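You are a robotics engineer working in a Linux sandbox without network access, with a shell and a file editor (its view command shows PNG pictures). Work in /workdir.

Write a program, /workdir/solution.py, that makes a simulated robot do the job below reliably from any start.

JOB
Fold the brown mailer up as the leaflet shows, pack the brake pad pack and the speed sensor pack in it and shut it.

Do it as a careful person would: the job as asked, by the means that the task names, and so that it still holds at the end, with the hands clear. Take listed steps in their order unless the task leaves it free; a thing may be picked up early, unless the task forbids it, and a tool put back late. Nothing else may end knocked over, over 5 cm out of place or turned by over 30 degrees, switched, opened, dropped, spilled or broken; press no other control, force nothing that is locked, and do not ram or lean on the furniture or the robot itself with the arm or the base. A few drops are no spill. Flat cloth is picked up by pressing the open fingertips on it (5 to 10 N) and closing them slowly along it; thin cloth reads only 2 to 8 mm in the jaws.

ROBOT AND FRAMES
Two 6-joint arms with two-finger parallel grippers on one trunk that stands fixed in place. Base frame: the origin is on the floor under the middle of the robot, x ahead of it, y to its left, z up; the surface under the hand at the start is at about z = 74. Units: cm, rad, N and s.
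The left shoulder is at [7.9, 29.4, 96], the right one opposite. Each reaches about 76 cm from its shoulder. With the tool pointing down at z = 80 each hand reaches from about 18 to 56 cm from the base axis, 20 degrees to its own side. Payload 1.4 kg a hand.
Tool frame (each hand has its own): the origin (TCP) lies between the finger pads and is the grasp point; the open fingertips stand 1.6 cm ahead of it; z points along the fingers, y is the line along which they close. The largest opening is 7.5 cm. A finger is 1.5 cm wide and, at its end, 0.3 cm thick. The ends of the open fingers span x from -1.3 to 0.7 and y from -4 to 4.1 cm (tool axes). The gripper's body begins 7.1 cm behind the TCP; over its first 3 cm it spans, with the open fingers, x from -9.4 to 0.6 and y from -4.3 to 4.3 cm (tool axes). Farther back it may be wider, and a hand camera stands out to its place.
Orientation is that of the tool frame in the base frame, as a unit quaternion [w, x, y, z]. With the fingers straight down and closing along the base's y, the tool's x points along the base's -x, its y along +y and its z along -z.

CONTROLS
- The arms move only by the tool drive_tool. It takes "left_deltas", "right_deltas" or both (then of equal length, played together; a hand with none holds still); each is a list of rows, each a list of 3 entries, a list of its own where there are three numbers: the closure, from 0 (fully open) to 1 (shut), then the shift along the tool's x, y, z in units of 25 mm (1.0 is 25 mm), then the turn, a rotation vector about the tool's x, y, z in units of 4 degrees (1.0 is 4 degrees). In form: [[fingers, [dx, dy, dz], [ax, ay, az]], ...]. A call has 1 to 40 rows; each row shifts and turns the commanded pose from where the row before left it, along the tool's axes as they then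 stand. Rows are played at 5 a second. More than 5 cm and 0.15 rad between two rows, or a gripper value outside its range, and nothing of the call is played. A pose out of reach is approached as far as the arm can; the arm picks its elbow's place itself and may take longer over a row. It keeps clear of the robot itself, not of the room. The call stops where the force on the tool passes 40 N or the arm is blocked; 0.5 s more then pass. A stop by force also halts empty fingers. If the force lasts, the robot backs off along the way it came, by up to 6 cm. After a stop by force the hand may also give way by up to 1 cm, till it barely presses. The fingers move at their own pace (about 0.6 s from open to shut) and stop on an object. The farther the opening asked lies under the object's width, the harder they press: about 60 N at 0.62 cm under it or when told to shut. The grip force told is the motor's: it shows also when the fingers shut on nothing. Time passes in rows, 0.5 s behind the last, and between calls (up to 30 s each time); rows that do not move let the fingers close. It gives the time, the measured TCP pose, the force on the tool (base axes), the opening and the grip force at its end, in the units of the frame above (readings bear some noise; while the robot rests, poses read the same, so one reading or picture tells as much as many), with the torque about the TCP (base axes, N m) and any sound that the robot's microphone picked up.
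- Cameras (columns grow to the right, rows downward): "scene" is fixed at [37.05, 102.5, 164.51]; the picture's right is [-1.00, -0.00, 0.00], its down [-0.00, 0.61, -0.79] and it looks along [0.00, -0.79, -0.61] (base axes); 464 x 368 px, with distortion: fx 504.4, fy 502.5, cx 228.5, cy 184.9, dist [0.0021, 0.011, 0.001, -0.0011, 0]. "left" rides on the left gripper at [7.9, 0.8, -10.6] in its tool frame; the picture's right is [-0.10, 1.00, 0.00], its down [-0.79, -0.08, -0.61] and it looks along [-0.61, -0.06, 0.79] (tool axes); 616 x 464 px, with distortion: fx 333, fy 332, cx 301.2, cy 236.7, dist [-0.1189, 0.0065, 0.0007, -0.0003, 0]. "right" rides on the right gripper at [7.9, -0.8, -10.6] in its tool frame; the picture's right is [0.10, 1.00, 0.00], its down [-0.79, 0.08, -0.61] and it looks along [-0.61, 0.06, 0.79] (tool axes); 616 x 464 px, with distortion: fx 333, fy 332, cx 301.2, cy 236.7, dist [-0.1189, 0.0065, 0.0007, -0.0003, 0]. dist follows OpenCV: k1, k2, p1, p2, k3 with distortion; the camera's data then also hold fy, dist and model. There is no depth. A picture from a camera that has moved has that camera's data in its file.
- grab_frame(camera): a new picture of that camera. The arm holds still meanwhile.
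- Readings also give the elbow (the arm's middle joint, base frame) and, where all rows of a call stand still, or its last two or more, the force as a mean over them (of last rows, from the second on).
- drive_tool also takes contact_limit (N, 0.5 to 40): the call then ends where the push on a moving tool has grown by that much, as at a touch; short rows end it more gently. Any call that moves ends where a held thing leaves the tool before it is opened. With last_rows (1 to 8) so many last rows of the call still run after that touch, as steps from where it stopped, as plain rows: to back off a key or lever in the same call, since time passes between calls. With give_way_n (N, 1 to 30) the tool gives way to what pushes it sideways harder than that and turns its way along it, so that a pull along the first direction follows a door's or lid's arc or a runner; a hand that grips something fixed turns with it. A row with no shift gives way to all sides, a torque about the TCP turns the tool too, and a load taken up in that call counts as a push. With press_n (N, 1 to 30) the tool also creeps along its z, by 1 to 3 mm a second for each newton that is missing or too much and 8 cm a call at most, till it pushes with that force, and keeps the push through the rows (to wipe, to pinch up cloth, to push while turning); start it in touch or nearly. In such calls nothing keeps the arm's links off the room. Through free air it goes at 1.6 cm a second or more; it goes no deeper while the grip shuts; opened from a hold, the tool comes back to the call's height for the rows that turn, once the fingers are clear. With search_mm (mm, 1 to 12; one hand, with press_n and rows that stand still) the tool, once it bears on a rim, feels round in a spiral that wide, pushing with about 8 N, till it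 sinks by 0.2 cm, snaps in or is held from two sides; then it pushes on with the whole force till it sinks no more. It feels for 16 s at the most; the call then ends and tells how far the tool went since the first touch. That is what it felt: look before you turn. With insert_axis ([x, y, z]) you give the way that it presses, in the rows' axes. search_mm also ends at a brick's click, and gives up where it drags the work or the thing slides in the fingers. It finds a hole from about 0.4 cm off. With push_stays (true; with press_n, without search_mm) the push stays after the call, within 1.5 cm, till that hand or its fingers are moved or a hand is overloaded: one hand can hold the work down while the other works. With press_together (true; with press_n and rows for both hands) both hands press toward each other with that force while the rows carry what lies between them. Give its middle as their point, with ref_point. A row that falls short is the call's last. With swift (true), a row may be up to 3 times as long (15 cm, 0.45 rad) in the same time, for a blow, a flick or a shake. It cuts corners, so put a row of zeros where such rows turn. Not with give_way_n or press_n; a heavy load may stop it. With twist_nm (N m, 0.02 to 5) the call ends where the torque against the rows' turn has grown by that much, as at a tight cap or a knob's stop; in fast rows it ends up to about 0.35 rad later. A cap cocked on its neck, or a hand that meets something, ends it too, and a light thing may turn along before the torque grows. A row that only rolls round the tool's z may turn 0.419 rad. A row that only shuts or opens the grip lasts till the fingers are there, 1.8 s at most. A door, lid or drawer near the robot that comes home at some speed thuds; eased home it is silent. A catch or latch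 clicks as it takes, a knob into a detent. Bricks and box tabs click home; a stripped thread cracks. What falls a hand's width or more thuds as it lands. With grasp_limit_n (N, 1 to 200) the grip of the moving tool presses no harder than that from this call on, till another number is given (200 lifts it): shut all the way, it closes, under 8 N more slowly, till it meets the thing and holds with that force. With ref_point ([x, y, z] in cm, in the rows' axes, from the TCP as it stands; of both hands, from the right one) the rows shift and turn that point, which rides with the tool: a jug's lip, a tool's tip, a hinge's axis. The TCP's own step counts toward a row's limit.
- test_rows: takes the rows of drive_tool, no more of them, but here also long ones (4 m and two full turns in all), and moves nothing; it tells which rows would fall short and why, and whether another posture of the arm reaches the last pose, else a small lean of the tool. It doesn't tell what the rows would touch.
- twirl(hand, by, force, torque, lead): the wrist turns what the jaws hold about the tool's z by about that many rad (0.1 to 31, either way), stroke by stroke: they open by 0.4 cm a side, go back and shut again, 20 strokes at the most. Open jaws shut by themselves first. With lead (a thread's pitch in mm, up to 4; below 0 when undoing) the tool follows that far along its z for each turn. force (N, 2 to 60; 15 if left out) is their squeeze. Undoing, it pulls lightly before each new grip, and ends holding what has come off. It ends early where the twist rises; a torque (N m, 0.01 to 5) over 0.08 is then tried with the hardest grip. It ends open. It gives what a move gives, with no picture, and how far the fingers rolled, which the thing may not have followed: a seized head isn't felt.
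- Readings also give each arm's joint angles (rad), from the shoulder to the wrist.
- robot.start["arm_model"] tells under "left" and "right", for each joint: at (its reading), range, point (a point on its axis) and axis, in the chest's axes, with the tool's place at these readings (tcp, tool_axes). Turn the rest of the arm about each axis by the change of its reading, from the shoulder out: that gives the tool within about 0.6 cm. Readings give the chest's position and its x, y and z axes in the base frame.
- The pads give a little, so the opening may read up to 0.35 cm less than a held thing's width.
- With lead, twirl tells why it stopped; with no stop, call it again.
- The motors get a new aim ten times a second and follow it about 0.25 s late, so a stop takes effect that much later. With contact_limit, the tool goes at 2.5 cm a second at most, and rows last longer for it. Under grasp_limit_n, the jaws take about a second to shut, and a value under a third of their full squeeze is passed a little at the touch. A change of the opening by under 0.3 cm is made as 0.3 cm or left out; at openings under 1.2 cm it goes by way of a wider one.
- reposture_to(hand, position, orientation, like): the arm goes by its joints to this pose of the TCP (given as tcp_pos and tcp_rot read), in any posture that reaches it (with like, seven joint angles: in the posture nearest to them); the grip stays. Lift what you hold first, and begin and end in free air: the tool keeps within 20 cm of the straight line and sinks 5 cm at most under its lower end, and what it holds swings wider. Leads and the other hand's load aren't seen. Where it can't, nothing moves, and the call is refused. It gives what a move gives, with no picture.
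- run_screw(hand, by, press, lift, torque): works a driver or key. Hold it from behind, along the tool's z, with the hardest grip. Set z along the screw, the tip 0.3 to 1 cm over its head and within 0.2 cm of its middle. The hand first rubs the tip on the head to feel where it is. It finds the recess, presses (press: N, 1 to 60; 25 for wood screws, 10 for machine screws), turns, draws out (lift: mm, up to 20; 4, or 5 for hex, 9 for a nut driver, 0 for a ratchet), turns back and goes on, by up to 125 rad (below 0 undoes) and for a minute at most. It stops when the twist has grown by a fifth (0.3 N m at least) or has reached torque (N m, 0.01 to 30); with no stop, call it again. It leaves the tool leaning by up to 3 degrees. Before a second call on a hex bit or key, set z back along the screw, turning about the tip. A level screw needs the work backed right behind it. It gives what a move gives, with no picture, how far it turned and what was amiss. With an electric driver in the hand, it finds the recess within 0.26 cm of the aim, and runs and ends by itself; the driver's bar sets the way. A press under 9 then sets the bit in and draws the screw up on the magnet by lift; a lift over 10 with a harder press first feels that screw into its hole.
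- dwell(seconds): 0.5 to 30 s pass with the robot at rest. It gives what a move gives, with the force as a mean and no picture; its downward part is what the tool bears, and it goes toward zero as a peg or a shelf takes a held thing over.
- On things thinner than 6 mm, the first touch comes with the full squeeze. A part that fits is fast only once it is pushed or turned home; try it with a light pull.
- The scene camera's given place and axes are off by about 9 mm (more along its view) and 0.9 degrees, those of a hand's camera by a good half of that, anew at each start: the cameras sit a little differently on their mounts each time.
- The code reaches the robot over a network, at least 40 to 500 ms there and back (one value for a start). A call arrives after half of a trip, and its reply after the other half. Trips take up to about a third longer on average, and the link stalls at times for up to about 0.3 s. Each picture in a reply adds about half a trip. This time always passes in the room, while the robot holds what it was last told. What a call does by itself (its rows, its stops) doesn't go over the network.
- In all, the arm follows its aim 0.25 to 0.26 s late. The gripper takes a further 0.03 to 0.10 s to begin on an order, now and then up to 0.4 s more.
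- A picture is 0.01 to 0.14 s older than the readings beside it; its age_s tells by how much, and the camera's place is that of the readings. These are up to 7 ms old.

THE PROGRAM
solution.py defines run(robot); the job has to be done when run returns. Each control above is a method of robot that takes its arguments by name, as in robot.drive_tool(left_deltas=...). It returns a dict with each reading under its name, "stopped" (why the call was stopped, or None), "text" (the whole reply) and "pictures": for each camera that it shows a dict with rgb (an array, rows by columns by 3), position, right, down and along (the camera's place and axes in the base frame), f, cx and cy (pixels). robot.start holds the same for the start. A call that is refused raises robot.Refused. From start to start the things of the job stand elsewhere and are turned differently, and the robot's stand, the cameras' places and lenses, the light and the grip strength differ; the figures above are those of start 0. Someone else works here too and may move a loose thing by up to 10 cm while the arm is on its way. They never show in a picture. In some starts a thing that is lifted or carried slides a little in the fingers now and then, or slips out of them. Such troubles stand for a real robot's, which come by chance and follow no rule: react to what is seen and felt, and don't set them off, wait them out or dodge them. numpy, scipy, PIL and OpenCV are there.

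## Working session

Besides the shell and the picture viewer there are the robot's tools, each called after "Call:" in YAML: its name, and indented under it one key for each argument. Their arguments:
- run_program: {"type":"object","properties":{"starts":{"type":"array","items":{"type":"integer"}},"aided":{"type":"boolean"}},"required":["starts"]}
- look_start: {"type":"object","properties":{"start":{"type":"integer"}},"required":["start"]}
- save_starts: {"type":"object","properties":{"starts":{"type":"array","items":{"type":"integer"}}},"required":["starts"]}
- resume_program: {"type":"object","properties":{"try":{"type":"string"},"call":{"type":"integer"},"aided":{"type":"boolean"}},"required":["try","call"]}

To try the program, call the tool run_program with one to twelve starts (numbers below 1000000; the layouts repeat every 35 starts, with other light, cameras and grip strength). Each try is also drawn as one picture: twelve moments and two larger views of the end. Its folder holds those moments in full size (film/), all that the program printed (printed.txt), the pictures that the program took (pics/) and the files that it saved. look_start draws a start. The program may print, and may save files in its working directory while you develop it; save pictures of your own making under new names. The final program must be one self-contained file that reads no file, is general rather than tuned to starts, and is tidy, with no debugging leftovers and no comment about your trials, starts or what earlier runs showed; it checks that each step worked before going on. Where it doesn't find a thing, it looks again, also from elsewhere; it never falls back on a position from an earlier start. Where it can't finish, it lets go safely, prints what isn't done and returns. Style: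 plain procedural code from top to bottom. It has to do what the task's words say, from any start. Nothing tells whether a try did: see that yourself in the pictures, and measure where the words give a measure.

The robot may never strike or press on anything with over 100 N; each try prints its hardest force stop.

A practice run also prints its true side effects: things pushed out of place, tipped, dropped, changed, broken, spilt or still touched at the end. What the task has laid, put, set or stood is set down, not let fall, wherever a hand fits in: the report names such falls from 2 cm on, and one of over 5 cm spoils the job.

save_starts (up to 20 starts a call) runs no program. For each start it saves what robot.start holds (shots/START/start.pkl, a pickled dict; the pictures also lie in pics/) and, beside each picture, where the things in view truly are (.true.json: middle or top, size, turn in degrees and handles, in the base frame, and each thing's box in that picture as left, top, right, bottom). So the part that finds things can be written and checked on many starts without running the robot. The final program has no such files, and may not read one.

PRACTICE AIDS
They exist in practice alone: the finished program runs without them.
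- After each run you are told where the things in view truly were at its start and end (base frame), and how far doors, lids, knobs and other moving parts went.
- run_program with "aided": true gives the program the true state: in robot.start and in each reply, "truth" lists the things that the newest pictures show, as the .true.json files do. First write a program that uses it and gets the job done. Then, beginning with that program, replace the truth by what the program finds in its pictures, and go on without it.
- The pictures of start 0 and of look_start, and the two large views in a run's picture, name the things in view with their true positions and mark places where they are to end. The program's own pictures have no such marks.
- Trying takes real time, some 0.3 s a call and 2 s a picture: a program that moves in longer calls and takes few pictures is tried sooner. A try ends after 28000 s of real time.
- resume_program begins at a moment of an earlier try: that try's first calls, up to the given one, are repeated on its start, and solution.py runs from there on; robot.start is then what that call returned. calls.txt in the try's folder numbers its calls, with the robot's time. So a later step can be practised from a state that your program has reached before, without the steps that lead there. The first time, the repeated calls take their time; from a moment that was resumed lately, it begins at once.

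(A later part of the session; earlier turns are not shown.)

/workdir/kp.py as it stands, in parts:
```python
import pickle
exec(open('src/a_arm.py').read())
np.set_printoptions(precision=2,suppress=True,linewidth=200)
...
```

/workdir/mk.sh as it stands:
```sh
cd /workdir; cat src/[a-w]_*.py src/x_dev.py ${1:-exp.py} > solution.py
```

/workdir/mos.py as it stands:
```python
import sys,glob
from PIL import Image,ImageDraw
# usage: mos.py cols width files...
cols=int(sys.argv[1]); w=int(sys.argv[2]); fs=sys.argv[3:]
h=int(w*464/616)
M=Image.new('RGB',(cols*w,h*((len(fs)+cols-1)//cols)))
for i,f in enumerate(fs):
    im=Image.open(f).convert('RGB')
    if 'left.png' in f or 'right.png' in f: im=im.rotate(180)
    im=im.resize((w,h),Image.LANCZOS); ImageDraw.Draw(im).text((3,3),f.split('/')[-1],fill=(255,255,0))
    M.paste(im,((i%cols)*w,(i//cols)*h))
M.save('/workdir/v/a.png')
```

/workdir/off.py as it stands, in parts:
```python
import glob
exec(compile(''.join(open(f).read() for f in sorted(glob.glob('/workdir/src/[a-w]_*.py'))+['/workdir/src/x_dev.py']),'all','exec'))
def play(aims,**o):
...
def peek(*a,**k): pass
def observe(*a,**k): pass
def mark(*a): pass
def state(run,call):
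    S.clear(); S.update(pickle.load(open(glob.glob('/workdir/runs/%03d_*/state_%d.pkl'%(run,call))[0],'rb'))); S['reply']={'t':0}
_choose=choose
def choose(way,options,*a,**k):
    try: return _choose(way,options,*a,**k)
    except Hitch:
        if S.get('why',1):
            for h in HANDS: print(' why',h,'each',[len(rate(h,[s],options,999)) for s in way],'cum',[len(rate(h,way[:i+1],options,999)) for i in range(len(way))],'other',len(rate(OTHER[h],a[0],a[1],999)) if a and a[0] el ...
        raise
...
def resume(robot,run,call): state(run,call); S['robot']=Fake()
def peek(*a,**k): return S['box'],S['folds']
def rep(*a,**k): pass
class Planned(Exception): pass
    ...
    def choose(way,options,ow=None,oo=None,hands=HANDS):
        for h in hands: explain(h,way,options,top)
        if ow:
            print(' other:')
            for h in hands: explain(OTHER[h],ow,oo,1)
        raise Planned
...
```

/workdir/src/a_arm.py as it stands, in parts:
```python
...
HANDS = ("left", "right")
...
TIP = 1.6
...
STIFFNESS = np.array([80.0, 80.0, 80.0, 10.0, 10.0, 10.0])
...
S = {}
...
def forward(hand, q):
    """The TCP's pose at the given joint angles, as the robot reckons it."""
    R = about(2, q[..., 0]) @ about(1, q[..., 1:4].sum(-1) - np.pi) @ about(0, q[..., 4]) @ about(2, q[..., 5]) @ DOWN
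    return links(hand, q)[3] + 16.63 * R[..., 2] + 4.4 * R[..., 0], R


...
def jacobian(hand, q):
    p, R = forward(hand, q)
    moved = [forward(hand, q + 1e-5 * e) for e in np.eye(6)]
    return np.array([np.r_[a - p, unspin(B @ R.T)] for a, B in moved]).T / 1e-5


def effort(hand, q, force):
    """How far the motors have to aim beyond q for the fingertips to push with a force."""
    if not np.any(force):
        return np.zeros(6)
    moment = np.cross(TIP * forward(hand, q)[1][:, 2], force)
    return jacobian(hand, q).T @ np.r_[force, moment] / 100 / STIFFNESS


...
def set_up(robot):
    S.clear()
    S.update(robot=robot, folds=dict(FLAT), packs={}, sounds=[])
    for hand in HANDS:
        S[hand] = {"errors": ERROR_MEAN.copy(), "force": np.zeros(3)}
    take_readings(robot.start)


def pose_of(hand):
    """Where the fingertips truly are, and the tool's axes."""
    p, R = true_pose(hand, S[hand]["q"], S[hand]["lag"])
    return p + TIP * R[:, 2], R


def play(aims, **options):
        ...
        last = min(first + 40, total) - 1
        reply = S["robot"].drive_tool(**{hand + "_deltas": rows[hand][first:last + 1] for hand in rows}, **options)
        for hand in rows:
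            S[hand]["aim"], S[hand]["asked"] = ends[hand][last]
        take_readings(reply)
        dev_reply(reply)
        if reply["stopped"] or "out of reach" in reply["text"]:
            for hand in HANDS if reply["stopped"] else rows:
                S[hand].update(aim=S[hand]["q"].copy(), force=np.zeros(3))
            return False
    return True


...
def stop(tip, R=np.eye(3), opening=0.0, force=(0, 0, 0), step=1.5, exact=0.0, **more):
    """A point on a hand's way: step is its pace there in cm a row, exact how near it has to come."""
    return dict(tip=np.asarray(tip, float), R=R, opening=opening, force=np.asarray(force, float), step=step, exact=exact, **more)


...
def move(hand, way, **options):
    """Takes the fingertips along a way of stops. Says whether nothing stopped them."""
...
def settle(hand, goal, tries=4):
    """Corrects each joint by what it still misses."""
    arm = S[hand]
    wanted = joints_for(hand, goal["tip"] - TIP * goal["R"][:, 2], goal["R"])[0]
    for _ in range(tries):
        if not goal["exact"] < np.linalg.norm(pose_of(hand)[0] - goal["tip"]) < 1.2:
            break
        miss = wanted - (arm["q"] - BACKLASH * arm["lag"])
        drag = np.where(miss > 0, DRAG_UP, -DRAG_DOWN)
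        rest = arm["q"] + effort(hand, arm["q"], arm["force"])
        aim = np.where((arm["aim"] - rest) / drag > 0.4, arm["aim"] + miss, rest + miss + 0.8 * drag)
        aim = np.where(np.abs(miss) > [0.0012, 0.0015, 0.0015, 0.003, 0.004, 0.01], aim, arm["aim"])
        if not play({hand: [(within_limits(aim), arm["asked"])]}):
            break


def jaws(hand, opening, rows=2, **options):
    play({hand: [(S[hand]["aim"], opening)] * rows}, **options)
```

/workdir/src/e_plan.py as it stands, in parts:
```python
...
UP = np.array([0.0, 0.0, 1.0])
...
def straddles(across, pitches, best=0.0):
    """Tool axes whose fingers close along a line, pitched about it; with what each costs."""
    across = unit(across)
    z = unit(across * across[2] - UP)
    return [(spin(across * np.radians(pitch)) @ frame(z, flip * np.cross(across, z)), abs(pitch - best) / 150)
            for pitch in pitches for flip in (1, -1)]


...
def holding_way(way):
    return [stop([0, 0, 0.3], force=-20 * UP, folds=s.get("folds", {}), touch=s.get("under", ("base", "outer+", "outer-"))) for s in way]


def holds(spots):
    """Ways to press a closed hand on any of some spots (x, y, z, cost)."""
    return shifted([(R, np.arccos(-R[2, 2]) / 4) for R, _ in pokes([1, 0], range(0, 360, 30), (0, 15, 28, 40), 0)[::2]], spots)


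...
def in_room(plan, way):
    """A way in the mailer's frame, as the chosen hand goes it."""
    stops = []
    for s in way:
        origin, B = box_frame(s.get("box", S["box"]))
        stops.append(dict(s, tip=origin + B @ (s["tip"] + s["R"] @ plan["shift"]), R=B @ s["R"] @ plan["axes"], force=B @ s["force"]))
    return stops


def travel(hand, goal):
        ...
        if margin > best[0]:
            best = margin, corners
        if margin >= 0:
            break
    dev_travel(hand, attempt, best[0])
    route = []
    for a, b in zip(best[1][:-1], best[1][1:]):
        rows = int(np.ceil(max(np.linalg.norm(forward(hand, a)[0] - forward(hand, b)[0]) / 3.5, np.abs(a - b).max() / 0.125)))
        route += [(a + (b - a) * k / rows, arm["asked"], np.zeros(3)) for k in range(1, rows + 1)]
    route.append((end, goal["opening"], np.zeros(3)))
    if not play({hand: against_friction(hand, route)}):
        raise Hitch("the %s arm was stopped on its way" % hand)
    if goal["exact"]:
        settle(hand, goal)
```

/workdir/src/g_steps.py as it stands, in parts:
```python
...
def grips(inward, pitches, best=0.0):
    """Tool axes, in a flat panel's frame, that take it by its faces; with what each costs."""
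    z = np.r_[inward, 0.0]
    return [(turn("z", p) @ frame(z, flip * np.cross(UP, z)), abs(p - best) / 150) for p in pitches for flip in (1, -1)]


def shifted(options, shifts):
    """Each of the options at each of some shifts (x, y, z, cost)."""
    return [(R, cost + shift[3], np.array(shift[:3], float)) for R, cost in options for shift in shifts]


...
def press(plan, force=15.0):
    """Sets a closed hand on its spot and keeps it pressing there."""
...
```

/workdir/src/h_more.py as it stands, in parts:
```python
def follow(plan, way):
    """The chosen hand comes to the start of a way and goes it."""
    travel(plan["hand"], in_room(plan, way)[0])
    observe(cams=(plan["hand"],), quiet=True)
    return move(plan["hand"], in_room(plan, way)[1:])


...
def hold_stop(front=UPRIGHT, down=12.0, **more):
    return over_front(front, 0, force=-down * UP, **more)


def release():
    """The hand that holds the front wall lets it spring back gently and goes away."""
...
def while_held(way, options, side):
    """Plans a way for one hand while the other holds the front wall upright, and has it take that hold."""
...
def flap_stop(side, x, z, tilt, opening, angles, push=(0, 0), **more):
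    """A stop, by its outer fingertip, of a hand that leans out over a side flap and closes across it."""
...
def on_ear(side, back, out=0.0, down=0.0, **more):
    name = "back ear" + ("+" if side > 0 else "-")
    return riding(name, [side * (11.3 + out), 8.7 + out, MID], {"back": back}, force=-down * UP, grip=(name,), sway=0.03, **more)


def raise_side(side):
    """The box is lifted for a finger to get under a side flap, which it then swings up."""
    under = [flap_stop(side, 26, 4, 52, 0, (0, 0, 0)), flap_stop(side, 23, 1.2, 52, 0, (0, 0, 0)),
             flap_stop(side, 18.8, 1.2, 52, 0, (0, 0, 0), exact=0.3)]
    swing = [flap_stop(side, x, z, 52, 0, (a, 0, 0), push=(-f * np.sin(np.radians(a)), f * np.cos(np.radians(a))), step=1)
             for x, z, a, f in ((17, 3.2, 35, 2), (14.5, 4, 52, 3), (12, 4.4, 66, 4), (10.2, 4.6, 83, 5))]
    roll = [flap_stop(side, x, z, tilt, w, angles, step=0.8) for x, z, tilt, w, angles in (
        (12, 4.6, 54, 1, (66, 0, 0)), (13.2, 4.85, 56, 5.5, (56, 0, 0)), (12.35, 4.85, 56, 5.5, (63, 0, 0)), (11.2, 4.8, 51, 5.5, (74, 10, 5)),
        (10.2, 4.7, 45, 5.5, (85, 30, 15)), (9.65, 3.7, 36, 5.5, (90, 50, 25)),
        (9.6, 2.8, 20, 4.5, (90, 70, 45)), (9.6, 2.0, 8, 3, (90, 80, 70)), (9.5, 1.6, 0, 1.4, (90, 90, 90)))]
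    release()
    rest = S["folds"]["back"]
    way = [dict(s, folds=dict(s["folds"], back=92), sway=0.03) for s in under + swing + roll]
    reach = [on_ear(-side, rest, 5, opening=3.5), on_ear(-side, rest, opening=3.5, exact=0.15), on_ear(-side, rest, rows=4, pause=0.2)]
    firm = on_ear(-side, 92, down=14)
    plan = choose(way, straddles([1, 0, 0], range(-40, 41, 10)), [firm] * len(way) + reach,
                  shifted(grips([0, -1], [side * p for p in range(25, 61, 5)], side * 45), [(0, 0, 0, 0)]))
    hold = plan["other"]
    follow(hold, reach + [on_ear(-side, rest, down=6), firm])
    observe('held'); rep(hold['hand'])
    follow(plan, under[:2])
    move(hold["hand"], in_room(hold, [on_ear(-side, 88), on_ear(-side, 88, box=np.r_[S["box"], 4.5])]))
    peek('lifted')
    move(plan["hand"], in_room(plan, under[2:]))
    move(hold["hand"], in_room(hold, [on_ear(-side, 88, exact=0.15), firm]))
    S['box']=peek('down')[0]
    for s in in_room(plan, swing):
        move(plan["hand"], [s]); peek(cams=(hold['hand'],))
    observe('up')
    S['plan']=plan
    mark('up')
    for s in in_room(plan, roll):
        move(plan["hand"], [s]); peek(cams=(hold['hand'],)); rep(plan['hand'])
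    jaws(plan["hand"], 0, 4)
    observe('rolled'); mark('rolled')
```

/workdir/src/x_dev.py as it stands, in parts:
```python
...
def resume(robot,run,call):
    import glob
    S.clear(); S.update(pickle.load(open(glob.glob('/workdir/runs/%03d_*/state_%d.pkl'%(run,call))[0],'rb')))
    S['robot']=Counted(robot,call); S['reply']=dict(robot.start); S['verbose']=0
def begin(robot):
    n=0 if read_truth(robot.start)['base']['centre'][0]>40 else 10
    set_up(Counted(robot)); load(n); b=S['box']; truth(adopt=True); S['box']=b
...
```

View /workdir/v/a.png

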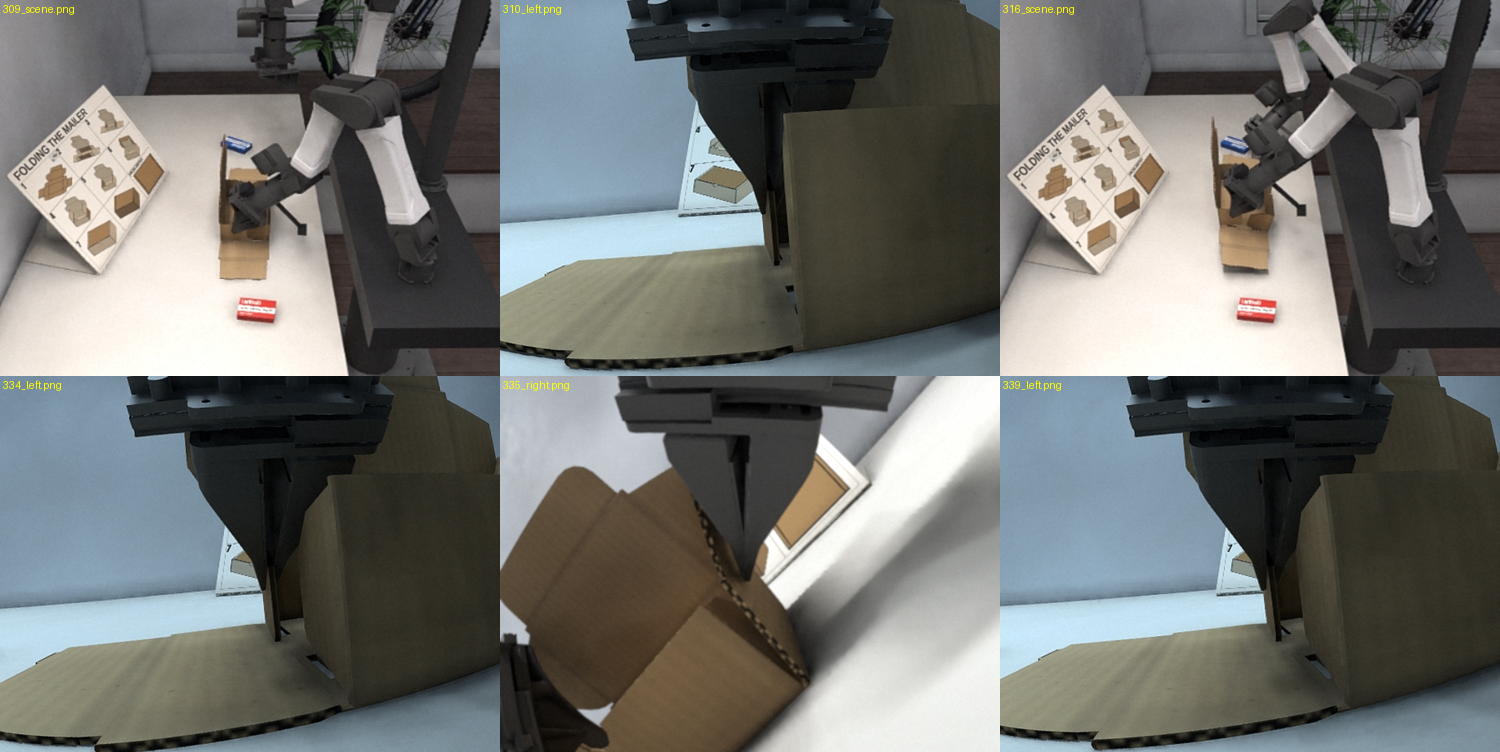

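```bash
cd /workdir; python3 - <<'E'
p='src/h_more.py'; s=open(p).read()
a=s.index('def raise_side')
s=s[:a]+'''def raise_side(side):
    """The box is lifted for a finger to get under a side flap, which it then swings up."""
    def wedge(x, z, angle, force=0.0, **more):
        a = np.radians(angle)
        return flap_stop(side, x, z, 52, 0, (angle, 0, 0), push=(-force * np.sin(a), force * np.cos(a)), **more)

    under = [wedge(26, 4, 0), wedge(23, 1.2, 0), wedge(18.8, 1.2, 0, exact=0.3)]
    swing = [wedge(*at, step=1) for at in ((17, 3.2, 35, 2), (14.5, 4, 52, 3), (12, 4.4, 66, 4))]
    swing += [wedge(10.2, 4.6, 83, 5, step=1, pause=2), wedge(12, 4.4, 66), wedge(15, 4, 52), wedge(23, 5, 50)]
    plan = while_held(under + swing, straddles([1, 0, 0], range(-40, 41, 10)), side)
    hold = S["hold"]
    follow(plan, under[:2])
    move(hold["hand"], in_room(hold, [hold_stop(down=0), hold_stop(down=0, box=np.r_[S["box"], 4.5])]))
    move(plan["hand"], in_room(plan, under[2:]))
    move(hold["hand"], in_room(hold, [hold_stop(down=0, exact=0.15), hold_stop()]))
    S['box']=peek('down')[0]
    move(plan["hand"], in_room(plan, swing))


def roll_side(side):
    """One finger pushes the outer wall upright while the other takes the inner wall over its top and down."""
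    rest = S["folds"]["outer" + ("+" if side > 0 else "-")]
    lead = [flap_stop(side, x, z, 56, w, angles, push=(-f, 0), step=1) for x, z, w, angles, f in (
        (23, 5, 0, (rest, 0, 0), 0), (16, 4.2, 0, (max(rest, 48), 0, 0), 0), (12.4, 4.6, 0, (64, 0, 0), 1.5), (12.35, 4.85, 5.5, (76, 17, 15), 2))]
    roll = [flap_stop(side, x, z, tilt, w, angles, push=(-f, -d), step=0.8) for x, z, tilt, w, angles, f, d in (
        (11.2, 4.8, 51, 5.5, (80, 25, 20), 3, 0), (10.2, 4.7, 45, 5.5, (85, 35, 25), 4, 0), (9.65, 3.7, 36, 5.5, (90, 50, 35), 4, 2),
        (9.6, 2.8, 20, 4.5, (90, 70, 55), 4, 3), (9.6, 2.0, 8, 3, (90, 80, 75), 4, 3), (9.5, 1.6, 0, 1.4, (90, 90, 90), 3, 2))]
    release()
    back = S["folds"]["back"]
    way = [dict(s, folds=dict(s["folds"], back=max(back, 86)), sway=0.02) for s in lead + roll]
    options = straddles([1, 0, 0], range(-40, 41, 10))
    if S["folds"]["inner" + ("-" if side > 0 else "+")] < 60:
        reach = [on_ear(-side, back, 5, opening=3.5), on_ear(-side, back, opening=3.5, exact=0.15), on_ear(-side, back, rows=4, pause=0.2)]
        plan = choose(way, options, [on_ear(-side, 88, down=14)] * len(way) + reach,
                      shifted(grips([0, -1], [side * p for p in range(25, 61, 5)], side * 45), [(0, 0, 0, 0)]))
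        hold = plan["other"]
        follow(hold, reach + [on_ear(-side, back, down=6), on_ear(-side, 76, down=14)])
    else:
        plan = choose(way, options, holding_way(way), holds([(-side * x, y, 0, 0) for x in (1, 3, 5) for y in (-2, 0)]))
        press(plan["other"], 20); hold=None
    observe('held')
    follow(plan, lead)
    observe('lead')
    if hold: move(hold["hand"], in_room(hold, [on_ear(-side, 86, down=14)]))
    observe('erect')
    S['plan']=plan
    mark('up')
    for s in in_room(plan, roll):
        move(plan["hand"], [s]); peek(cams=(plan['hand'],'scene')); rep(plan['hand'])
    jaws(plan["hand"], 0, 4)
    observe('rolled'); mark('rolled')
'''
open(p,'w').write(s)
E
cat > exp.py <<'E'
def run(robot):
    resume(robot,49,253)
    for s in (-1,1):
        raise_side(s); observe('raised'); mark('raised')
        if not hasattr(robot,'drive_tool'): S['folds']['outer'+'-+'[s>0]]=48
    roll_side(1)
E
python3 off.py && sh mk.sh
```

```text
t0 plan left 0.62 tilt0 az0 x[ 0. -1.  0.] | other [6. 0. 0.] tilt90 az110 x[0.9 0.3 0. ]
 why left each [0, 0, 0, 0, 0, 0, 0, 0, 0, 0] cum [0, 0, 0, 0, 0, 0, 0, 0, 0, 0] other 1
 why right each [7, 7, 7, 8, 8, 6, 5, 6, 8, 7] cum [7, 7, 7, 7, 7, 6, 5, 5, 5, 5] other 0
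t28 plan right 0.91 tilt30 az90 x[ 0.  -0.9 -0.5] | other [-6.  0.  0.] tilt90 az80 x[-1.   0.2  0. ]
t65 plan right 0.61 tilt30 az90 x[ 0.  -0.9 -0.5] | other [0. 0. 0.] tilt90 az-35 x[-0.6 -0.8  0. ]
dry ok 0.4s cpu
```

Call:
resume_program:
  try: "049_start0"
  call: 253
  aided: true

```text
start 0: the program ran to its end; ended at 540 s after 97 calls; force stops 0; side effects: mailer left back ear is still touched; mailer right roll is still touched; mailer right inner is still touched; mailer flap is still touched; picture: runs/050_start0/film.png
truly, at the start (base frame, cm): brown mailer middle [40.3, 8.5, 74.1], turned 168.0 degrees; brake pad pack middle [36.1, 30.3, 74.8], turned 172.0 degrees; brown mailer inside top [40.3, 8.1, 74.3], turned 168.0 degrees; speed sensor pack middle [41.0, -34.0, 74.8], turned -33.0 degrees; brown mailer lid middle [36.9, -8.1, 74.1], turned to -0.0 degrees (shut 90.0, open 0.0); brown mailer right lid wing middle [26.8, -6.1, 74.1], turned to 0.0 degrees (shut 90.0, open 0.0); brown mailer tuck flap middle [35.3, -16.0, 74.1], turned to -0.0 degrees (shut 90.0, open 0.0); brown mailer back wall middle [38.6, 0.1, 74.1], turned to -0.0 degrees (shut 90.0, open 0.0); brown mailer right front ear middle [30.8, 19.0, 74.1], turned to -0.0 degrees (shut 90.0, open 0.0); brown mailer right back ear middle [27.4, 2.5, 74.1], turned to 0.0 degrees (shut 90.0, open 0.0); brown mailer front wall middle [42.1, 16.8, 74.1], turned to 0.0 degrees (shut 90.0, open 0.0); brown mailer left lid wing middle [47.0, -10.3, 74.1], turned to 0.0 degrees (shut 90.0, open 0.0); brown mailer right outer wall middle [28.3, 10.9, 74.1], turned to -0.0 degrees (shut 90.0, open 0.0); brown mailer right wall top middle [25.2, 11.6, 74.1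], turned to -0.0 degrees (shut 90.0, open 0.0); brown mailer right inner wall middle [22.1, 12.2, 74.1], turned to 0.0 degrees (shut 90.0, open 0.0); brown mailer left back ear middle [49.9, -2.1, 74.1], turned to 0.0 degrees (shut 90.0, open 0.0)
truly, at the end (base frame, cm): brown mailer middle [36.4, 1.1, 74.2], turned -102.0 degrees; brake pad pack middle [36.1, 30.3, 74.8], turned 172.0 degrees; speed sensor pack middle [41.0, -34.0, 74.8], turned -33.0 degrees; brown mailer left back ear middle [41.6, 8.6, 77.1], turned to 101.0 degrees (shut 90.0, open 0.0); brown mailer right wall top middle [34.5, -7.6, 79.9], turned to 93.2 degrees (shut 90.0, open 0.0); brown mailer left outer wall middle [38.9, 12.2, 76.3], turned to 45.8 degrees (shut 90.0, open 0.0); brown mailer right inner wall middle [35.2, -4.5, 79.7], turned to -0.3 degrees (shut 90.0, open 0.0); brown mailer left front ear middle [35.0, 10.2, 77.0], turned to 98.0 degrees (shut 90.0, open 0.0); brown mailer right lid wing middle [40.6, -10.4, 85.5], turned to -1.3 degrees (shut 90.0, open 0.0); brown mailer right outer wall middle [34.4, -8.0, 77.1], turned to 91.2 degrees (shut 90.0, open 0.0); brown mailer left wall top middle [39.4, 14.4, 78.6], turned to 1.1 degrees (shut 90.0, open 0.0); brown mailer right front ear middle [31.3, -6.0, 77.0], turned to 113.0 degrees (shut 90.0, open 0.0); brown mailer left inner wall middle [39.8, 16.4, 80.9], turned to 1.0 degrees (shut 90.0, open 0.0); brown mailer left lid wing middle [45.0, 9.7, 85.5], turned to 0.6 degrees (shut 90.0, open 0.0); brown mailer back wall middle [42.1, -0.2, 77.1], turned to 85.9 degrees (shut 90.0, open 0.0); brown mailer lid middle [42.8, -0.3, 85.4], turned to -0.3 degrees (shut 90.0, open 0.0)
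truly, parts that move: brown mailer lid turns from 90 (shut) to 0 (open) degrees: -0 at the start, -0.3 to 0.7 on the way, -0.3 at the end; brown mailer right lid wing turns from 90 (shut) to 0 (open) degrees: 0 at the start, -1.3 to 0.4 on the way, -1.3 at the end; brown mailer tuck flap turns from 90 (shut) to 0 (open) degrees: -0 at the start, -0 to -0 on the way, -0 at the end; brown mailer back wall turns from 90 (shut) to 0 (open) degrees: -0 at the start, -0 to 85.9 on the way, 85.9 at the end; brown mailer right front ear turns from 90 (shut) to 0 (open) degrees: -0 at the start, -0 to 114.7 on the way, 113 at the end; brown mailer right back ear turns from 90 (shut) to 0 (open) degrees: 0 at the start, 0 to 90.6 on the way, 90.6 at the end; brown mailer front wall turns from 90 (shut) to 0 (open) degrees: 0 at the start, 0 to 89.1 on the way, 87.7 at the end; brown mailer left lid wing turns from 90 (shut) to 0 (open) degrees: 0 at the start, 0 to 0.7 on the way, 0.6 at the end
-=10 inner-=9
t436   TRUE raised [ 37.98  -0.28 266.02] e0.10 front=88 back=67 fe+=94 be+=85 fe-=98 be-=93 outer-=47
t436 MARK raised call 271
t448 plan right 0.92 tilt20 az90 x[ 0.  -0.9 -0.3] | other [-6.  0.  0.] tilt90 az80 x[-1.   0.2  0. ]
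t479   TRUE down [ 37.37  -0.23 264.83] e0.09 front=88 back=70 fe+=94 be+=85 outer+=8 top+=8 inner+=8 fe-=98 be-=93 outer-=46
t487   TRUE raised [ 37.4    0.11 265.6 ] e0.09 front=88 back=70 fe+=94 be+=85 outer+=45 top+=8 inner+=4 fe-=98 be-=93 outer-=46
t487 MARK raised call 302
t500 plan right 0.60 tilt30 az90 x[ 0.  -0.9 -0.5] | other [0. 0. 0.] tilt90 az-35 x[-0.6 -0.8  0. ]
t512   TRUE held [ 37.62  -0.68 266.72] e0.06 front=88 back=76 fe+=94 be+=85 outer+=44 top+?=8 inner+?=4 fe-=98 be-=91 outer-=46
t522   TRUE lead [ 36.56   0.21 260.39] e0.19 front?=89 back=77 fe+=94 be+=87 outer+=81 top+=9 inner+=4 fe-=98 be-=97 outer-=46
t523   TRUE erect [ 36.48   0.22 259.92] e0.08 front?=88 back=85 fe+=94 be+=88 outer+=81 top+=9 inner+=4 fe-=98 be-=97 outer-=46
t523 MARK up call 328
t525   TRUE  [ 36.4    0.3  259.41] e0.09 front?=89 back=86 fe+=94 be+=90 outer+=90 top+=17 inner+=10 fe-=98 be-=98 outer-=46
t525  r tip [ 8.53 -0.12  8.25] pull [ 11 -17   8 -22 -30 -26] F [ 0.78  4.2  -6.6 ] op 5.46
t527   TRUE  [ 36.23   0.5  257.91] e0.07 front=88 back=86 fe+=94 be+=91 outer+=90 top+=27 inner+=16 fe-=98 be-=99 outer-=46
t527  r tip [ 6.79 -0.21  8.41] pull [  9 -20 -37  48 -26   8] F [ 3.44 -1.62 -6.8 ] op 5.46
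t529   TRUE  [ 36.27   0.58 257.83] e0.06 front?=88 back=86 fe+=113 be+?=88 outer+=91 top+=36 inner+=16 fe-=98 be-=100 outer-=46
t529  r tip [6.43 2.29 8.03] pull [ 33  53 -26 102  25  -6] F [13.62 -6.31 12.7 ] op 5.46
t531   TRUE  [ 36.28   0.8  257.4 ] e0.08 front?=88 back?=86 fe+=115 be+?=88 outer+=91 top+=55 inner+=15 fe-=98 be-=100 outer-=46
t531  r tip [6.3  3.42 7.11] pull [ 30  83  -5  60  83 -47] F [16.84 -7.87 18.8 ] op 4.5
t534   TRUE  [ 36.37   1.01 257.56] e0.08 front?=88 back=86 fe+=114 be+?=88 outer+=91 top+=70 inner+=14 fe-=98 be-=101 outer-=46
t534  r tip [6.54 3.53 6.47] pull [ 18 102   2  15 127 -54] F [13.39 -8.49 23.4 ] op 3.01
t537   TRUE  [ 36.4    1.05 257.52] e0.11 front?=88 back=86 fe+=113 be+?=88 outer+=91 top+=86 inner+=10 fe-=98 be-=101 outer-=46
t537  r tip [7.18 3.54 6.14] pull [ 18 106  15  -9 159 -51] F [13.74 -5.89 23.9 ] op 1.49
t539   TRUE rolled [ 36.4    1.08 257.5 ] e0.07 front?=88 back=86 fe+=113 be+?=88 outer+=91 top+=93 fe-=98 be-=101 outer-=46
t539 MARK rolled call 350
```

```bash
cd /workdir; P=runs/050_start0/pics; ls $P/*.png | sed 's/.*\///' | tail -22 | tr '\n' ' '; python3 mos.py 3 500 $(ls $P/*right.png | tail -8 | head -6)
```

```text
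366_right.png 368_scene.png 369_left.png 370_right.png 372_scene.png 373_left.png 374_right.png 376_right.png 377_scene.png 379_right.png 380_scene.png 382_right.png 383_scene.png 385_right.png 386_scene.png 388_right.png 389_scene.png 391_right.png 392_scene.png 394_scene.png 395_left.png 396_right.png 
```

View /workdir/v/a.png

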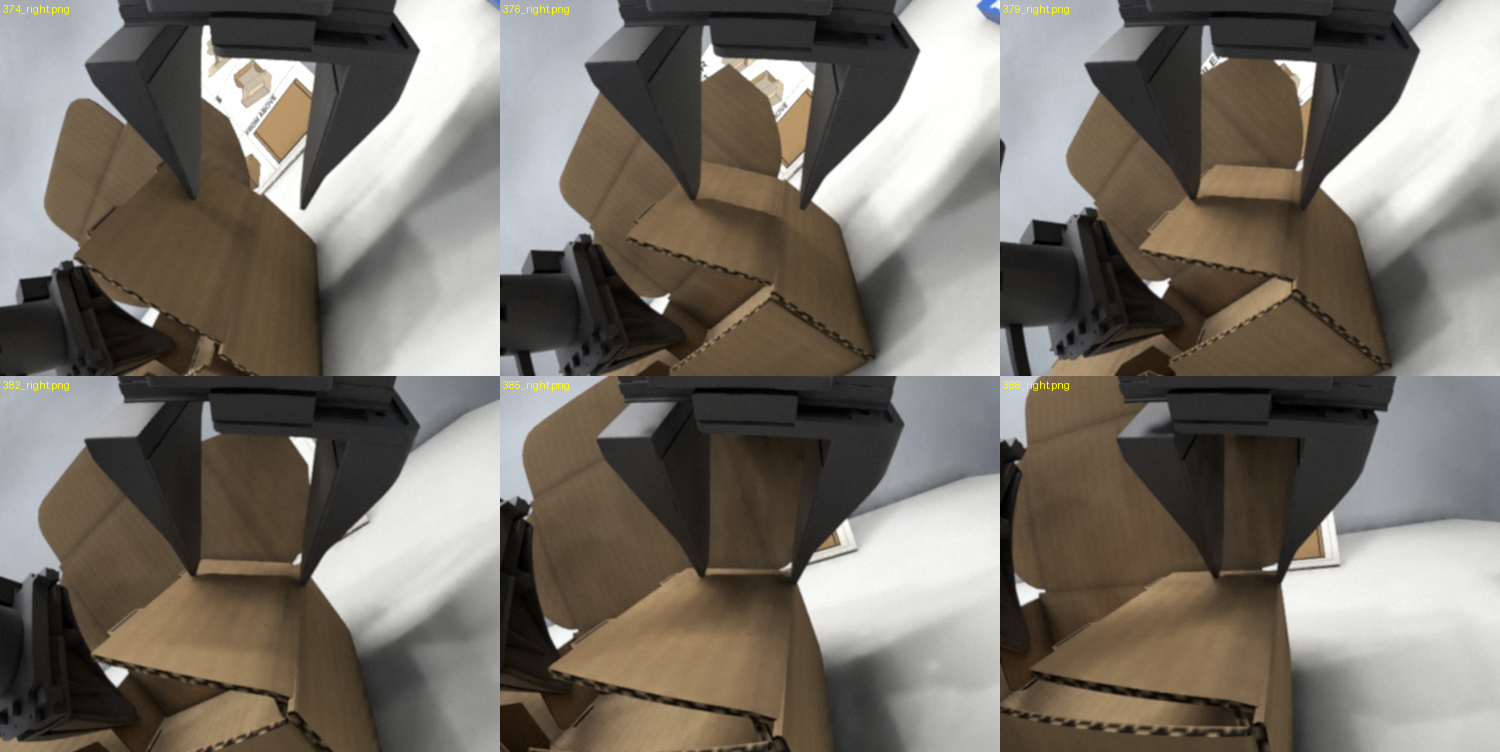

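```bash
cd /workdir; python3 - <<'E'
p='src/a_arm.py'; s=open(p).read()
s=s.replace('''    moment = np.cross(TIP * forward(hand, q)[1][:, 2], force)
    return jacobian(hand, q).T @ np.r_[force, moment] / 100 / STIFFNESS''','''    moment = np.cross(TIP * forward(hand, q)[1][:, 2], force[:3]) + 100 * force[3:]
    return jacobian(hand, q).T @ np.r_[force[:3], moment] / 100 / STIFFNESS''')
s=s.replace('"force": np.zeros(3)}','"force": np.zeros(6)}').replace('force=np.zeros(3))','force=np.zeros(6))')
s=s.replace('force=np.asarray(force, float), step=step','force=np.r_[force, 0, 0, 0.0][:6], step=step')
s=s.replace('''< np.linalg.norm(pose_of(hand)[0] - goal["tip"]) < 1.2:''','''< np.linalg.norm(pose_of(hand)[0] - goal["tip"]) < goal.get("mend", 1.2):''')
open(p,'w').write(s)
p='src/e_plan.py'; s=open(p).read()
s=s.replace('force=B @ s["force"]))','force=(s["force"].reshape(2, 3) @ B.T).ravel()))').replace('np.zeros(3)) for k in range(1, rows + 1)]','np.zeros(6)) for k in range(1, rows + 1)]').replace('route.append((end, goal["opening"], np.zeros(3)))','route.append((end, goal["opening"], np.zeros(6)))')
open(p,'w').write(s)
p='src/x_dev.py'; s=open(p).read()
s=s.replace("S['verbose']=0\n","S['verbose']=0\n    for h in HANDS: S[h]['force']=np.r_[S[h]['force'],0,0,0][:6]\n",1)
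open(p,'w').write(s)
p='off.py'; s=open(p).read()
s=s.replace("S['reply']={'t':0}\n","S['reply']={'t':0}; S['verbose']=0\n    for h in HANDS: S[h]['force']=np.r_[S[h]['force'],0,0,0][:6]\n",1)
open(p,'w').write(s)
p='src/h_more.py'; s=open(p).read()
s=s.replace('''{"back": back}, force=-down * UP, grip''','''{"back": back}, force=[0, 0, -down, 0, -0.035 * side * down, 0], grip''')
a=s.index('    lead = [flap_stop'); b=s.index('    release()\n    back')
s=s[:a]+'''    lead = [flap_stop(side, x, z, 58, w, angles, push=(-f, 0), step=1) for x, z, w, angles, f in (
        (23, 5, 0, (rest, 0, 0), 0), (16, 3.5, 0, (max(rest, 48), 0, 0), 0), (13, 3.5, 0, (55, 0, 0), 0.5), (13, 3.5, 7.2, (82, 10, 5), 1))]
    roll = [flap_stop(side, x, z, tilt, w, angles, push=(-f, -d), step=0.8, exact=0.3, mend=2.0) for x, z, tilt, w, angles, f, d in (
        (11.3, 3.3, 58, 7, (90, 20, 12), 1, 0), (9.7, 3.0, 57, 6.5, (90, 35, 20), 1.5, 0.5), (9.6, 3.0, 45, 5.8, (90, 50, 30), 2, 1),
        (9.6, 3.0, 32, 5.1, (90, 65, 40), 3, 2), (9.55, 2.9, 18, 4.3, (90, 75, 55), 3, 2), (9.5, 2.6, 5, 3.3, (90, 80, 70), 3, 2),
        (9.5, 2.2, 0, 1.6, (90, 90, 85), 3, 1))]
'''+s[b:]
s=s.replace('''    observe('lead')
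    if hold: move(hold["hand"], in_room(hold, [on_ear(-side, 86, down=14)]))''','''    observe('lead')
    if hold: move(hold["hand"], in_room(hold, [on_ear(-side, 87, down=14)]))''')
open(p,'w').write(s)
E
cat > exp.py <<'E'
def run(robot):
    resume(robot,50,302)
    roll_side(1)
E
python3 off.py && sh mk.sh
```

```text
t10 plan right 0.58 tilt30 az90 x[ 0.  -0.9 -0.5] | other [0. 0. 0.] tilt90 az-35 x[-0.6 -0.8  0. ]
dry ok 0.1s cpu
```

Call:
resume_program:
  try: "050_start0"
  call: 302
  aided: true

```text
start 0: the program ran to its end; ended at 550 s after 62 calls; force stops 0; side effects: mailer left back ear is still touched; mailer right side is still touched; mailer right inner is still touched; picture: runs/051_start0/film.png
truly, at the start (base frame, cm): brown mailer middle [40.3, 8.5, 74.1], turned 168.0 degrees; brake pad pack middle [36.1, 30.3, 74.8], turned 172.0 degrees; brown mailer inside top [40.3, 8.1, 74.3], turned 168.0 degrees; speed sensor pack middle [41.0, -34.0, 74.8], turned -33.0 degrees; brown mailer lid middle [36.9, -8.1, 74.1], turned to -0.0 degrees (shut 90.0, open 0.0); brown mailer right lid wing middle [26.8, -6.1, 74.1], turned to 0.0 degrees (shut 90.0, open 0.0); brown mailer tuck flap middle [35.3, -16.0, 74.1], turned to -0.0 degrees (shut 90.0, open 0.0); brown mailer back wall middle [38.6, 0.1, 74.1], turned to -0.0 degrees (shut 90.0, open 0.0); brown mailer right front ear middle [30.8, 19.0, 74.1], turned to -0.0 degrees (shut 90.0, open 0.0); brown mailer right back ear middle [27.4, 2.5, 74.1], turned to 0.0 degrees (shut 90.0, open 0.0); brown mailer front wall middle [42.1, 16.8, 74.1], turned to 0.0 degrees (shut 90.0, open 0.0); brown mailer left lid wing middle [47.0, -10.3, 74.1], turned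 to 0.0 degrees (shut 90.0, open 0.0); brown mailer right outer wall middle [28.3, 10.9, 74.1], turned to -0.0 degrees (shut 90.0, open 0.0); brown mailer right wall top middle [25.2, 11.6, 74.1], turned to -0.0 degrees (shut 90.0, open 0.0); brown mailer right inner wall middle [22.1, 12.2, 74.1], turned to 0.0 degrees (shut 90.0, open 0.0); brown mailer left back ear middle [49.9, -2.1, 74.1], turned to 0.0 degrees (shut 90.0, open 0.0)
truly, at the end (base frame, cm): brown mailer middle [36.1, 0.9, 74.3], turned -102.0 degrees; brake pad pack middle [36.1, 30.3, 74.8], turned 172.0 degrees; speed sensor pack middle [41.0, -34.0, 74.8], turned -33.0 degrees; brown mailer right outer wall middle [34.3, -8.3, 77.2], turned to 89.8 degrees (shut 90.0, open 0.0); brown mailer right front ear middle [31.1, -7.3, 77.2], turned to 89.5 degrees (shut 90.0, open 0.0); brown mailer right inner wall middle [34.4, -7.6, 77.4], turned to 106.9 degrees (shut 90.0, open 0.0); brown mailer left back ear middle [41.2, 8.6, 77.1], turned to 99.7 degrees (shut 90.0, open 0.0); brown mailer right wall top middle [34.4, -8.0, 80.2], turned to 73.4 degrees (shut 90.0, open 0.0); brown mailer left outer wall middle [38.5, 12.0, 76.4], turned to 45.6 degrees (shut 90.0, open 0.0); brown mailer left front ear middle [34.7, 10.0, 77.3], turned to 97.7 degrees (shut 90.0, open 0.0); brown mailer left wall top middle [39.0, 14.2, 78.8], turned to 1.1 degrees (shut 90.0, open 0.0); brown mailer left inner wall middle [39.5, 16.3, 81.1], turned to 1.0 degrees (shut 90.0, open 0.0); brown mailer left lid wing middle [44.4, 9.7, 85.6], turned to 0.6 degrees (shut 90.0, open 0.0); brown mailer back wall middle [41.8, -0.3, 77.1], turned to 88.0 degrees (shut 90.0, open 0.0); brown mailer front wall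 middle [30.5, 2.1, 77.3], turned to 87.5 degrees (shut 90.0, open 0.0); brown mailer right lid wing middle [40.2, -10.5, 85.5], turned to 0.3 degrees (shut 90.0, open 0.0)
truly, parts that move: brown mailer lid turns from 90 (shut) to 0 (open) degrees: -0 at the start, -0 to 0.4 on the way, 0.2 at the end; brown mailer right lid wing turns from 90 (shut) to 0 (open) degrees: 0 at the start, 0 to 0.3 on the way, 0.3 at the end; brown mailer tuck flap turns from 90 (shut) to 0 (open) degrees: -0 at the start, -0 to -0 on the way, -0 at the end; brown mailer back wall turns from 90 (shut) to 0 (open) degrees: -0 at the start, -0 to 88.7 on the way, 88 at the end; brown mailer right front ear turns from 90 (shut) to 0 (open) degrees: -0 at the start, -0 to 94.5 on the way, 89.5 at the end; brown mailer right back ear turns from 90 (shut) to 0 (open) degrees: 0 at the start, 0 to 88.8 on the way, 88.1 at the end; brown mailer front wall turns from 90 (shut) to 0 (open) degrees: 0 at the start, 0 to 88.8 on the way, 87.5 at the end; brown mailer left lid wing turns from 90 (shut) to 0 (open) degrees: 0 at the start, 0 to 0.6 on the way, 0.6 at the end
t500 plan right 0.58 tilt30 az90 x[ 0.  -0.9 -0.5] | other [0. 0. 0.] tilt90 az-35 x[-0.6 -0.8  0. ]
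t512   TRUE held [ 37.24  -0.37 265.85] e0.09 front=88 back=76 fe+=94 be+=85 outer+=44 top+?=8 inner+?=4 fe-=98 be-=92 outer-=46
t521   TRUE lead [ 36.12   0.64 258.75] e0.12 base=2 front?=89 back=78 fe+=94 be+=87 outer+=80 top+=9 inner+=4 fe-=98 be-=98 outer-=46
t523   TRUE erect [ 36.08   0.63 259.04] e0.08 front=88 back=86 fe+=94 be+=88 outer+=80 top+=9 inner+=4 fe-=98 be-=98 outer-=46
t523 MARK up call 328
t526   TRUE  [ 36.07   0.63 259.05] e0.08 front=88 back=86 fe+=94 be+?=88 outer+=90 top+=17 inner+=10 fe-=98 be-=98 outer-=46
t526  r tip [ 9.48 -0.1   6.26] pull [ 22  24 -25 -19 -30 -22] F [ 4.5  -1.68  8.2 ] op 7.16
t528   TRUE  [ 36.08   0.63 259.11] e0.08 front=88 back=86 fe+=94 be+?=88 outer+=91 top+=37 inner+=14 fe-=98 be-=98 outer-=46
t528  r tip [8.02 0.11 5.82] pull [ 18  19 -24  30 -18 -15] F [ 6.36 -2.84  7.2 ] op 6.45
t532 STOP  ["ached as far as the arm can: row 1 (row 1: the arm would meet the robot's body; short by 0.7 cm and 0.017 rad)"]
t532   TRUE  [ 36.08   0.7  259.01] e0.09 front=88 back=86 fe+=94 be+?=88 outer+=90 top+=60 inner+=14 fe-=98 be-=98 outer-=46
t532  r tip [7.02 0.32 5.52] pull [0 0 0 0 0 0] F [ 0.91 -2.06  6.5 ] op 5.74
t537   TRUE  [ 36.01   0.86 258.33] e0.07 front=88 back=86 fe+=93 be+?=88 outer+=86 top+=95 inner+=10 fe-=98 be-=99 outer-=46
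t537  r tip [ 7.51 -0.02  4.29] pull [-11 -49  23 -79 -61  23] F [-6.21  3.69 -3.2 ] op 5.08
t542   TRUE  [ 35.97   0.92 257.82] e0.07 front=88 back=86 fe+=92 be+?=88 outer+=90 top+=98 inner+=44 fe-=98 be-=100 outer-=46
t542  r tip [ 7.55 -0.06  2.79] pull [-18 -10 -11  -7 -73  16] F [ 4.68 -3.68  5.2 ] op 4.22
t544   TRUE  [ 35.95   0.97 257.63] e0.10 front=88 back=86 fe+=92 be+?=88 outer+=90 top+=98 inner+=55 fe-=98 be-=100 outer-=46
t544  r tip [ 6.74 -0.97  1.38] pull [  3 -22 -15   1 -21   7] F [7.92 0.11 4.5 ] op 3.29
t547 STOP stopped in row 1 (right hand): the held thing left the tool; the commanded pose is now the measured one []
t547   TRUE  [ 36.1    0.81 258.56] e0.15 base=2 front=88 back=89 fe+=89 be+?=88 outer+=89 top+=74 inner+=98 fe-=98 be-=99 outer-=46
t547  r tip [ 7.8  -0.52  1.86] pull [0 0 0 0 0 0] F [ 0.22  0.45 -0.2 ] op 1.61
t549   TRUE rolled [ 36.1   0.9 258.2] e0.13 base=2 front=88 back=88 fe+=90 be+?=88 outer+=90 top+=73 inner+=107 fe-=98 be-=100 outer-=46
t549 MARK rolled call 364
```

```bash
cd /workdir; cat > exp.py <<'E'
def run(robot):
    resume(robot,51,364)
    h='right'; rep(h)
    jaws(h,0,4,grasp_limit_n=10); rep(h); peek(cams=(h,'scene'))
    tip,R=pose_of(h)
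    for f in (6,12,18):
        move(h,[stop(tip-[0,0,.3],R,0,force=[0,0,-f],pause=.4)]); rep(h); peek(cams=(h,'scene'))
        print(S['reply']['text'][-300:] if f==18 else '')
    move(h,[stop(pose_of(h)[0],R,0)])
    jaws(h,4,4,grasp_limit_n=200); observe('open'); mark('open')
E
sh mk.sh
```

```text
(no output)
```

Call:
resume_program:
  try: "051_start0"
  call: 364
  aided: true

```text
start 0: the program ran to its end; ended at 558 s after 17 calls; force stops 0; side effects: mailer is still touched; mailer left front ear is still touched; mailer left back ear is still touched; mailer right inner is still touched; picture: runs/052_start0/film.png
truly, at the start (base frame, cm): brown mailer middle [40.3, 8.5, 74.1], turned 168.0 degrees; brake pad pack middle [36.1, 30.3, 74.8], turned 172.0 degrees; brown mailer inside top [40.3, 8.1, 74.3], turned 168.0 degrees; speed sensor pack middle [41.0, -34.0, 74.8], turned -33.0 degrees; brown mailer lid middle [36.9, -8.1, 74.1], turned to -0.0 degrees (shut 90.0, open 0.0); brown mailer right lid wing middle [26.8, -6.1, 74.1], turned to 0.0 degrees (shut 90.0, open 0.0); brown mailer tuck flap middle [35.3, -16.0, 74.1], turned to -0.0 degrees (shut 90.0, open 0.0); brown mailer back wall middle [38.6, 0.1, 74.1], turned to -0.0 degrees (shut 90.0, open 0.0); brown mailer right front ear middle [30.8, 19.0, 74.1], turned to -0.0 degrees (shut 90.0, open 0.0); brown mailer right back ear middle [27.4, 2.5, 74.1], turned to 0.0 degrees (shut 90.0, open 0.0); brown mailer front wall middle [42.1, 16.8, 74.1], turned to 0.0 degrees (shut 90.0, open 0.0); brown mailer left lid wing middle [47.0, -10.3, 74.1], turned to 0.0 degrees (shut 90.0, open 0.0); brown mailer right outer wall middle [28.3, 10.9, 74.1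], turned to -0.0 degrees (shut 90.0, open 0.0); brown mailer right wall top middle [25.2, 11.6, 74.1], turned to -0.0 degrees (shut 90.0, open 0.0); brown mailer right inner wall middle [22.1, 12.2, 74.1], turned to 0.0 degrees (shut 90.0, open 0.0); brown mailer left back ear middle [49.9, -2.1, 74.1], turned to 0.0 degrees (shut 90.0, open 0.0)
truly, at the end (base frame, cm): brown mailer middle [35.4, 0.8, 74.4], turned -99.0 degrees; brake pad pack middle [36.1, 30.3, 74.8], turned 172.0 degrees; speed sensor pack middle [41.0, -34.0, 74.8], turned -33.0 degrees; brown mailer right front ear middle [30.7, -7.6, 76.9], turned to 89.6 degrees (shut 90.0, open 0.0); brown mailer left back ear middle [40.1, 8.9, 77.5], turned to 96.3 degrees (shut 90.0, open 0.0); brown mailer right outer wall middle [33.7, -8.4, 77.3], turned to 89.6 degrees (shut 90.0, open 0.0); brown mailer right inner wall middle [33.9, -7.5, 77.6], turned to 107.6 degrees (shut 90.0, open 0.0); brown mailer left outer wall middle [37.2, 12.2, 76.2], turned to 39.2 degrees (shut 90.0, open 0.0); brown mailer right wall top middle [33.7, -8.1, 80.3], turned to 66.7 degrees (shut 90.0, open 0.0); brown mailer left front ear middle [33.5, 9.6, 76.9], turned to 103.3 degrees (shut 90.0, open 0.0); brown mailer left wall top middle [37.5, 14.7, 78.2], turned to 1.0 degrees (shut 90.0, open 0.0); brown mailer left inner wall middle [37.8, 17.1, 80.3], turned to 0.9 degrees (shut 90.0, open 0.0); brown mailer back wall middle [41.1, -0.1, 77.5], turned to 84.6 degrees (shut 90.0, open 0.0); brown mailer left lid wing middle [43.3, 9.9, 85.9], turned to -0.1 degrees (shut 90.0, open 0.0); brown mailer front wall middle [29.8, 1.7, 77.0], turned to 91.5 degrees (shut 90.0, open 0.0); brown mailer right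 lid wing middle [40.0, -10.4, 85.9], turned to 0.3 degrees (shut 90.0, open 0.0)
truly, parts that move: brown mailer lid turns from 90 (shut) to 0 (open) degrees: -0 at the start, -0 to 0.2 on the way, 0.2 at the end; brown mailer right lid wing turns from 90 (shut) to 0 (open) degrees: 0 at the start, 0 to 0.3 on the way, 0.3 at the end; brown mailer tuck flap turns from 90 (shut) to 0 (open) degrees: -0 at the start, -0 to -0 on the way, -0 at the end; brown mailer back wall turns from 90 (shut) to 0 (open) degrees: -0 at the start, -0 to 88 on the way, 84.6 at the end; brown mailer right front ear turns from 90 (shut) to 0 (open) degrees: -0 at the start, -0 to 94.5 on the way, 89.6 at the end; brown mailer right back ear turns from 90 (shut) to 0 (open) degrees: 0 at the start, 0 to 90.3 on the way, 89.5 at the end; brown mailer front wall turns from 90 (shut) to 0 (open) degrees: 0 at the start, 0 to 91.5 on the way, 91.5 at the end; brown mailer left lid wing turns from 90 (shut) to 0 (open) degrees: 0 at the start, -0.1 to 0.6 on the way, -0.1 at the end
t548  r tip [ 8.5  -0.39  1.85] pull [ 0  0  0 -9  2  0] F [-3.01 -0.73  0.4 ] op 0.84
t550  r tip [ 8.93 -0.86  1.57] pull [ -5  -2  -9 -13   4 -23] F [-0.7  -0.56 -1.1 ] op 0.9
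t550   TRUE  [ 35.2    0.84 260.85] e0.47 front=92 back=85 fe+=90 be+=90 outer+=90 top+=70 inner+=110 fe-=103 be-=96 outer-=39
t552  r tip [ 8.99 -0.8   1.56] pull [-2 56 21 -9 27  0] F [-1.5  -1.64 10.8 ] op 0.9
t552   TRUE  [ 35.21   0.84 260.8 ] e0.47 front=92 back=85 fe+=90 be+=90 outer+=90 top+=70 inner+=111 fe-=103 be-=96 outer-=39

t554 STOP  ["ached as far as the arm can: row 2 (row 2: the arm would meet the robot's body; short by 0.6 cm and 0.017 rad)"]
t554  r tip [ 9.01 -0.85  1.53] pull [0 0 0 0 0 0] F [-3.46  0.4  11.7 ] op 0.9
t554   TRUE  [ 35.22   0.84 260.84] e0.47 front=92 back=85 fe+=90 be+=90 outer+=90 top+=70 inner+=111 fe-=103 be-=96 outer-=39

t555 STOP  ["ached as far as the arm can: row 1 (row 1: the arm would meet the robot's body; short by 1.8 cm and 0.052 rad)"]
t555  r tip [ 9.03 -0.86  1.52] pull [0 0 0 0 0 0] F [-4.29 -0.49 11.8 ] op 0.9
t555   TRUE  [ 35.22   0.84 260.84] e0.47 front=92 back=85 fe+=90 be+=90 outer+=90 top+=70 inner+=111 fe-=103 be-=96 outer-=39
 out of reach, approached as far as the arm can: row 1 (row 1: the arm would meet the robot's body; short by 1.8 cm and 0.052 rad)
right joints allow a turn about the tool's z of: [1.222, 0.0]
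chest position: [-0.02, -0.0, 96.01]
chest axes: [[1.0, 0.0, 0.0002], [0.0, 1.0, 0.0], [-0.0002, 0.0, 1.0]]
t558   TRUE open [ 35.21   0.83 260.73] e0.47 front=92 back=85 lid?=4 fe+=90 be+=90 outer+=90 top+=67 inner+=108 fe-=103 be-=96 outer-=39
t558 MARK open call 381
```

```bash
cd /workdir; P=runs/052_start0/pics; ls $P/*.png | sed 's/.*\///' | tr '\n' ' '; python3 mos.py 2 700 $(ls runs/051_start0/pics/*right.png | tail -3 | head -2) $(ls $P/*right.png | tail -1) $(ls $P/*scene.png | tail -1); tail -22 runs/051_start0/calls.txt | cut -c1-200
```

```text
417_right.png 419_right.png 420_scene.png 422_right.png 423_scene.png 425_right.png 426_scene.png 428_right.png 429_scene.png 432_scene.png 433_left.png 434_right.png 343 536.0 s drive_tool
344 536.8 s drive_tool
345 537.0 s grab_frame
346 537.1 s grab_frame
347 538.7 s drive_tool
348 539.5 s drive_tool
349 540.4 s drive_tool
350 541.2 s drive_tool
351 542.0 s drive_tool
352 542.1 s grab_frame
353 542.3 s grab_frame
354 543.6 s drive_tool
355 543.8 s grab_frame
356 544.0 s grab_frame
357 545.3 s drive_tool
358 547.0 s drive_tool
359 547.1 s grab_frame
360 547.3 s grab_frame
361 549.0 s drive_tool
362 549.1 s grab_frame
363 549.3 s grab_frame
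364 549.5 s grab_frame
```

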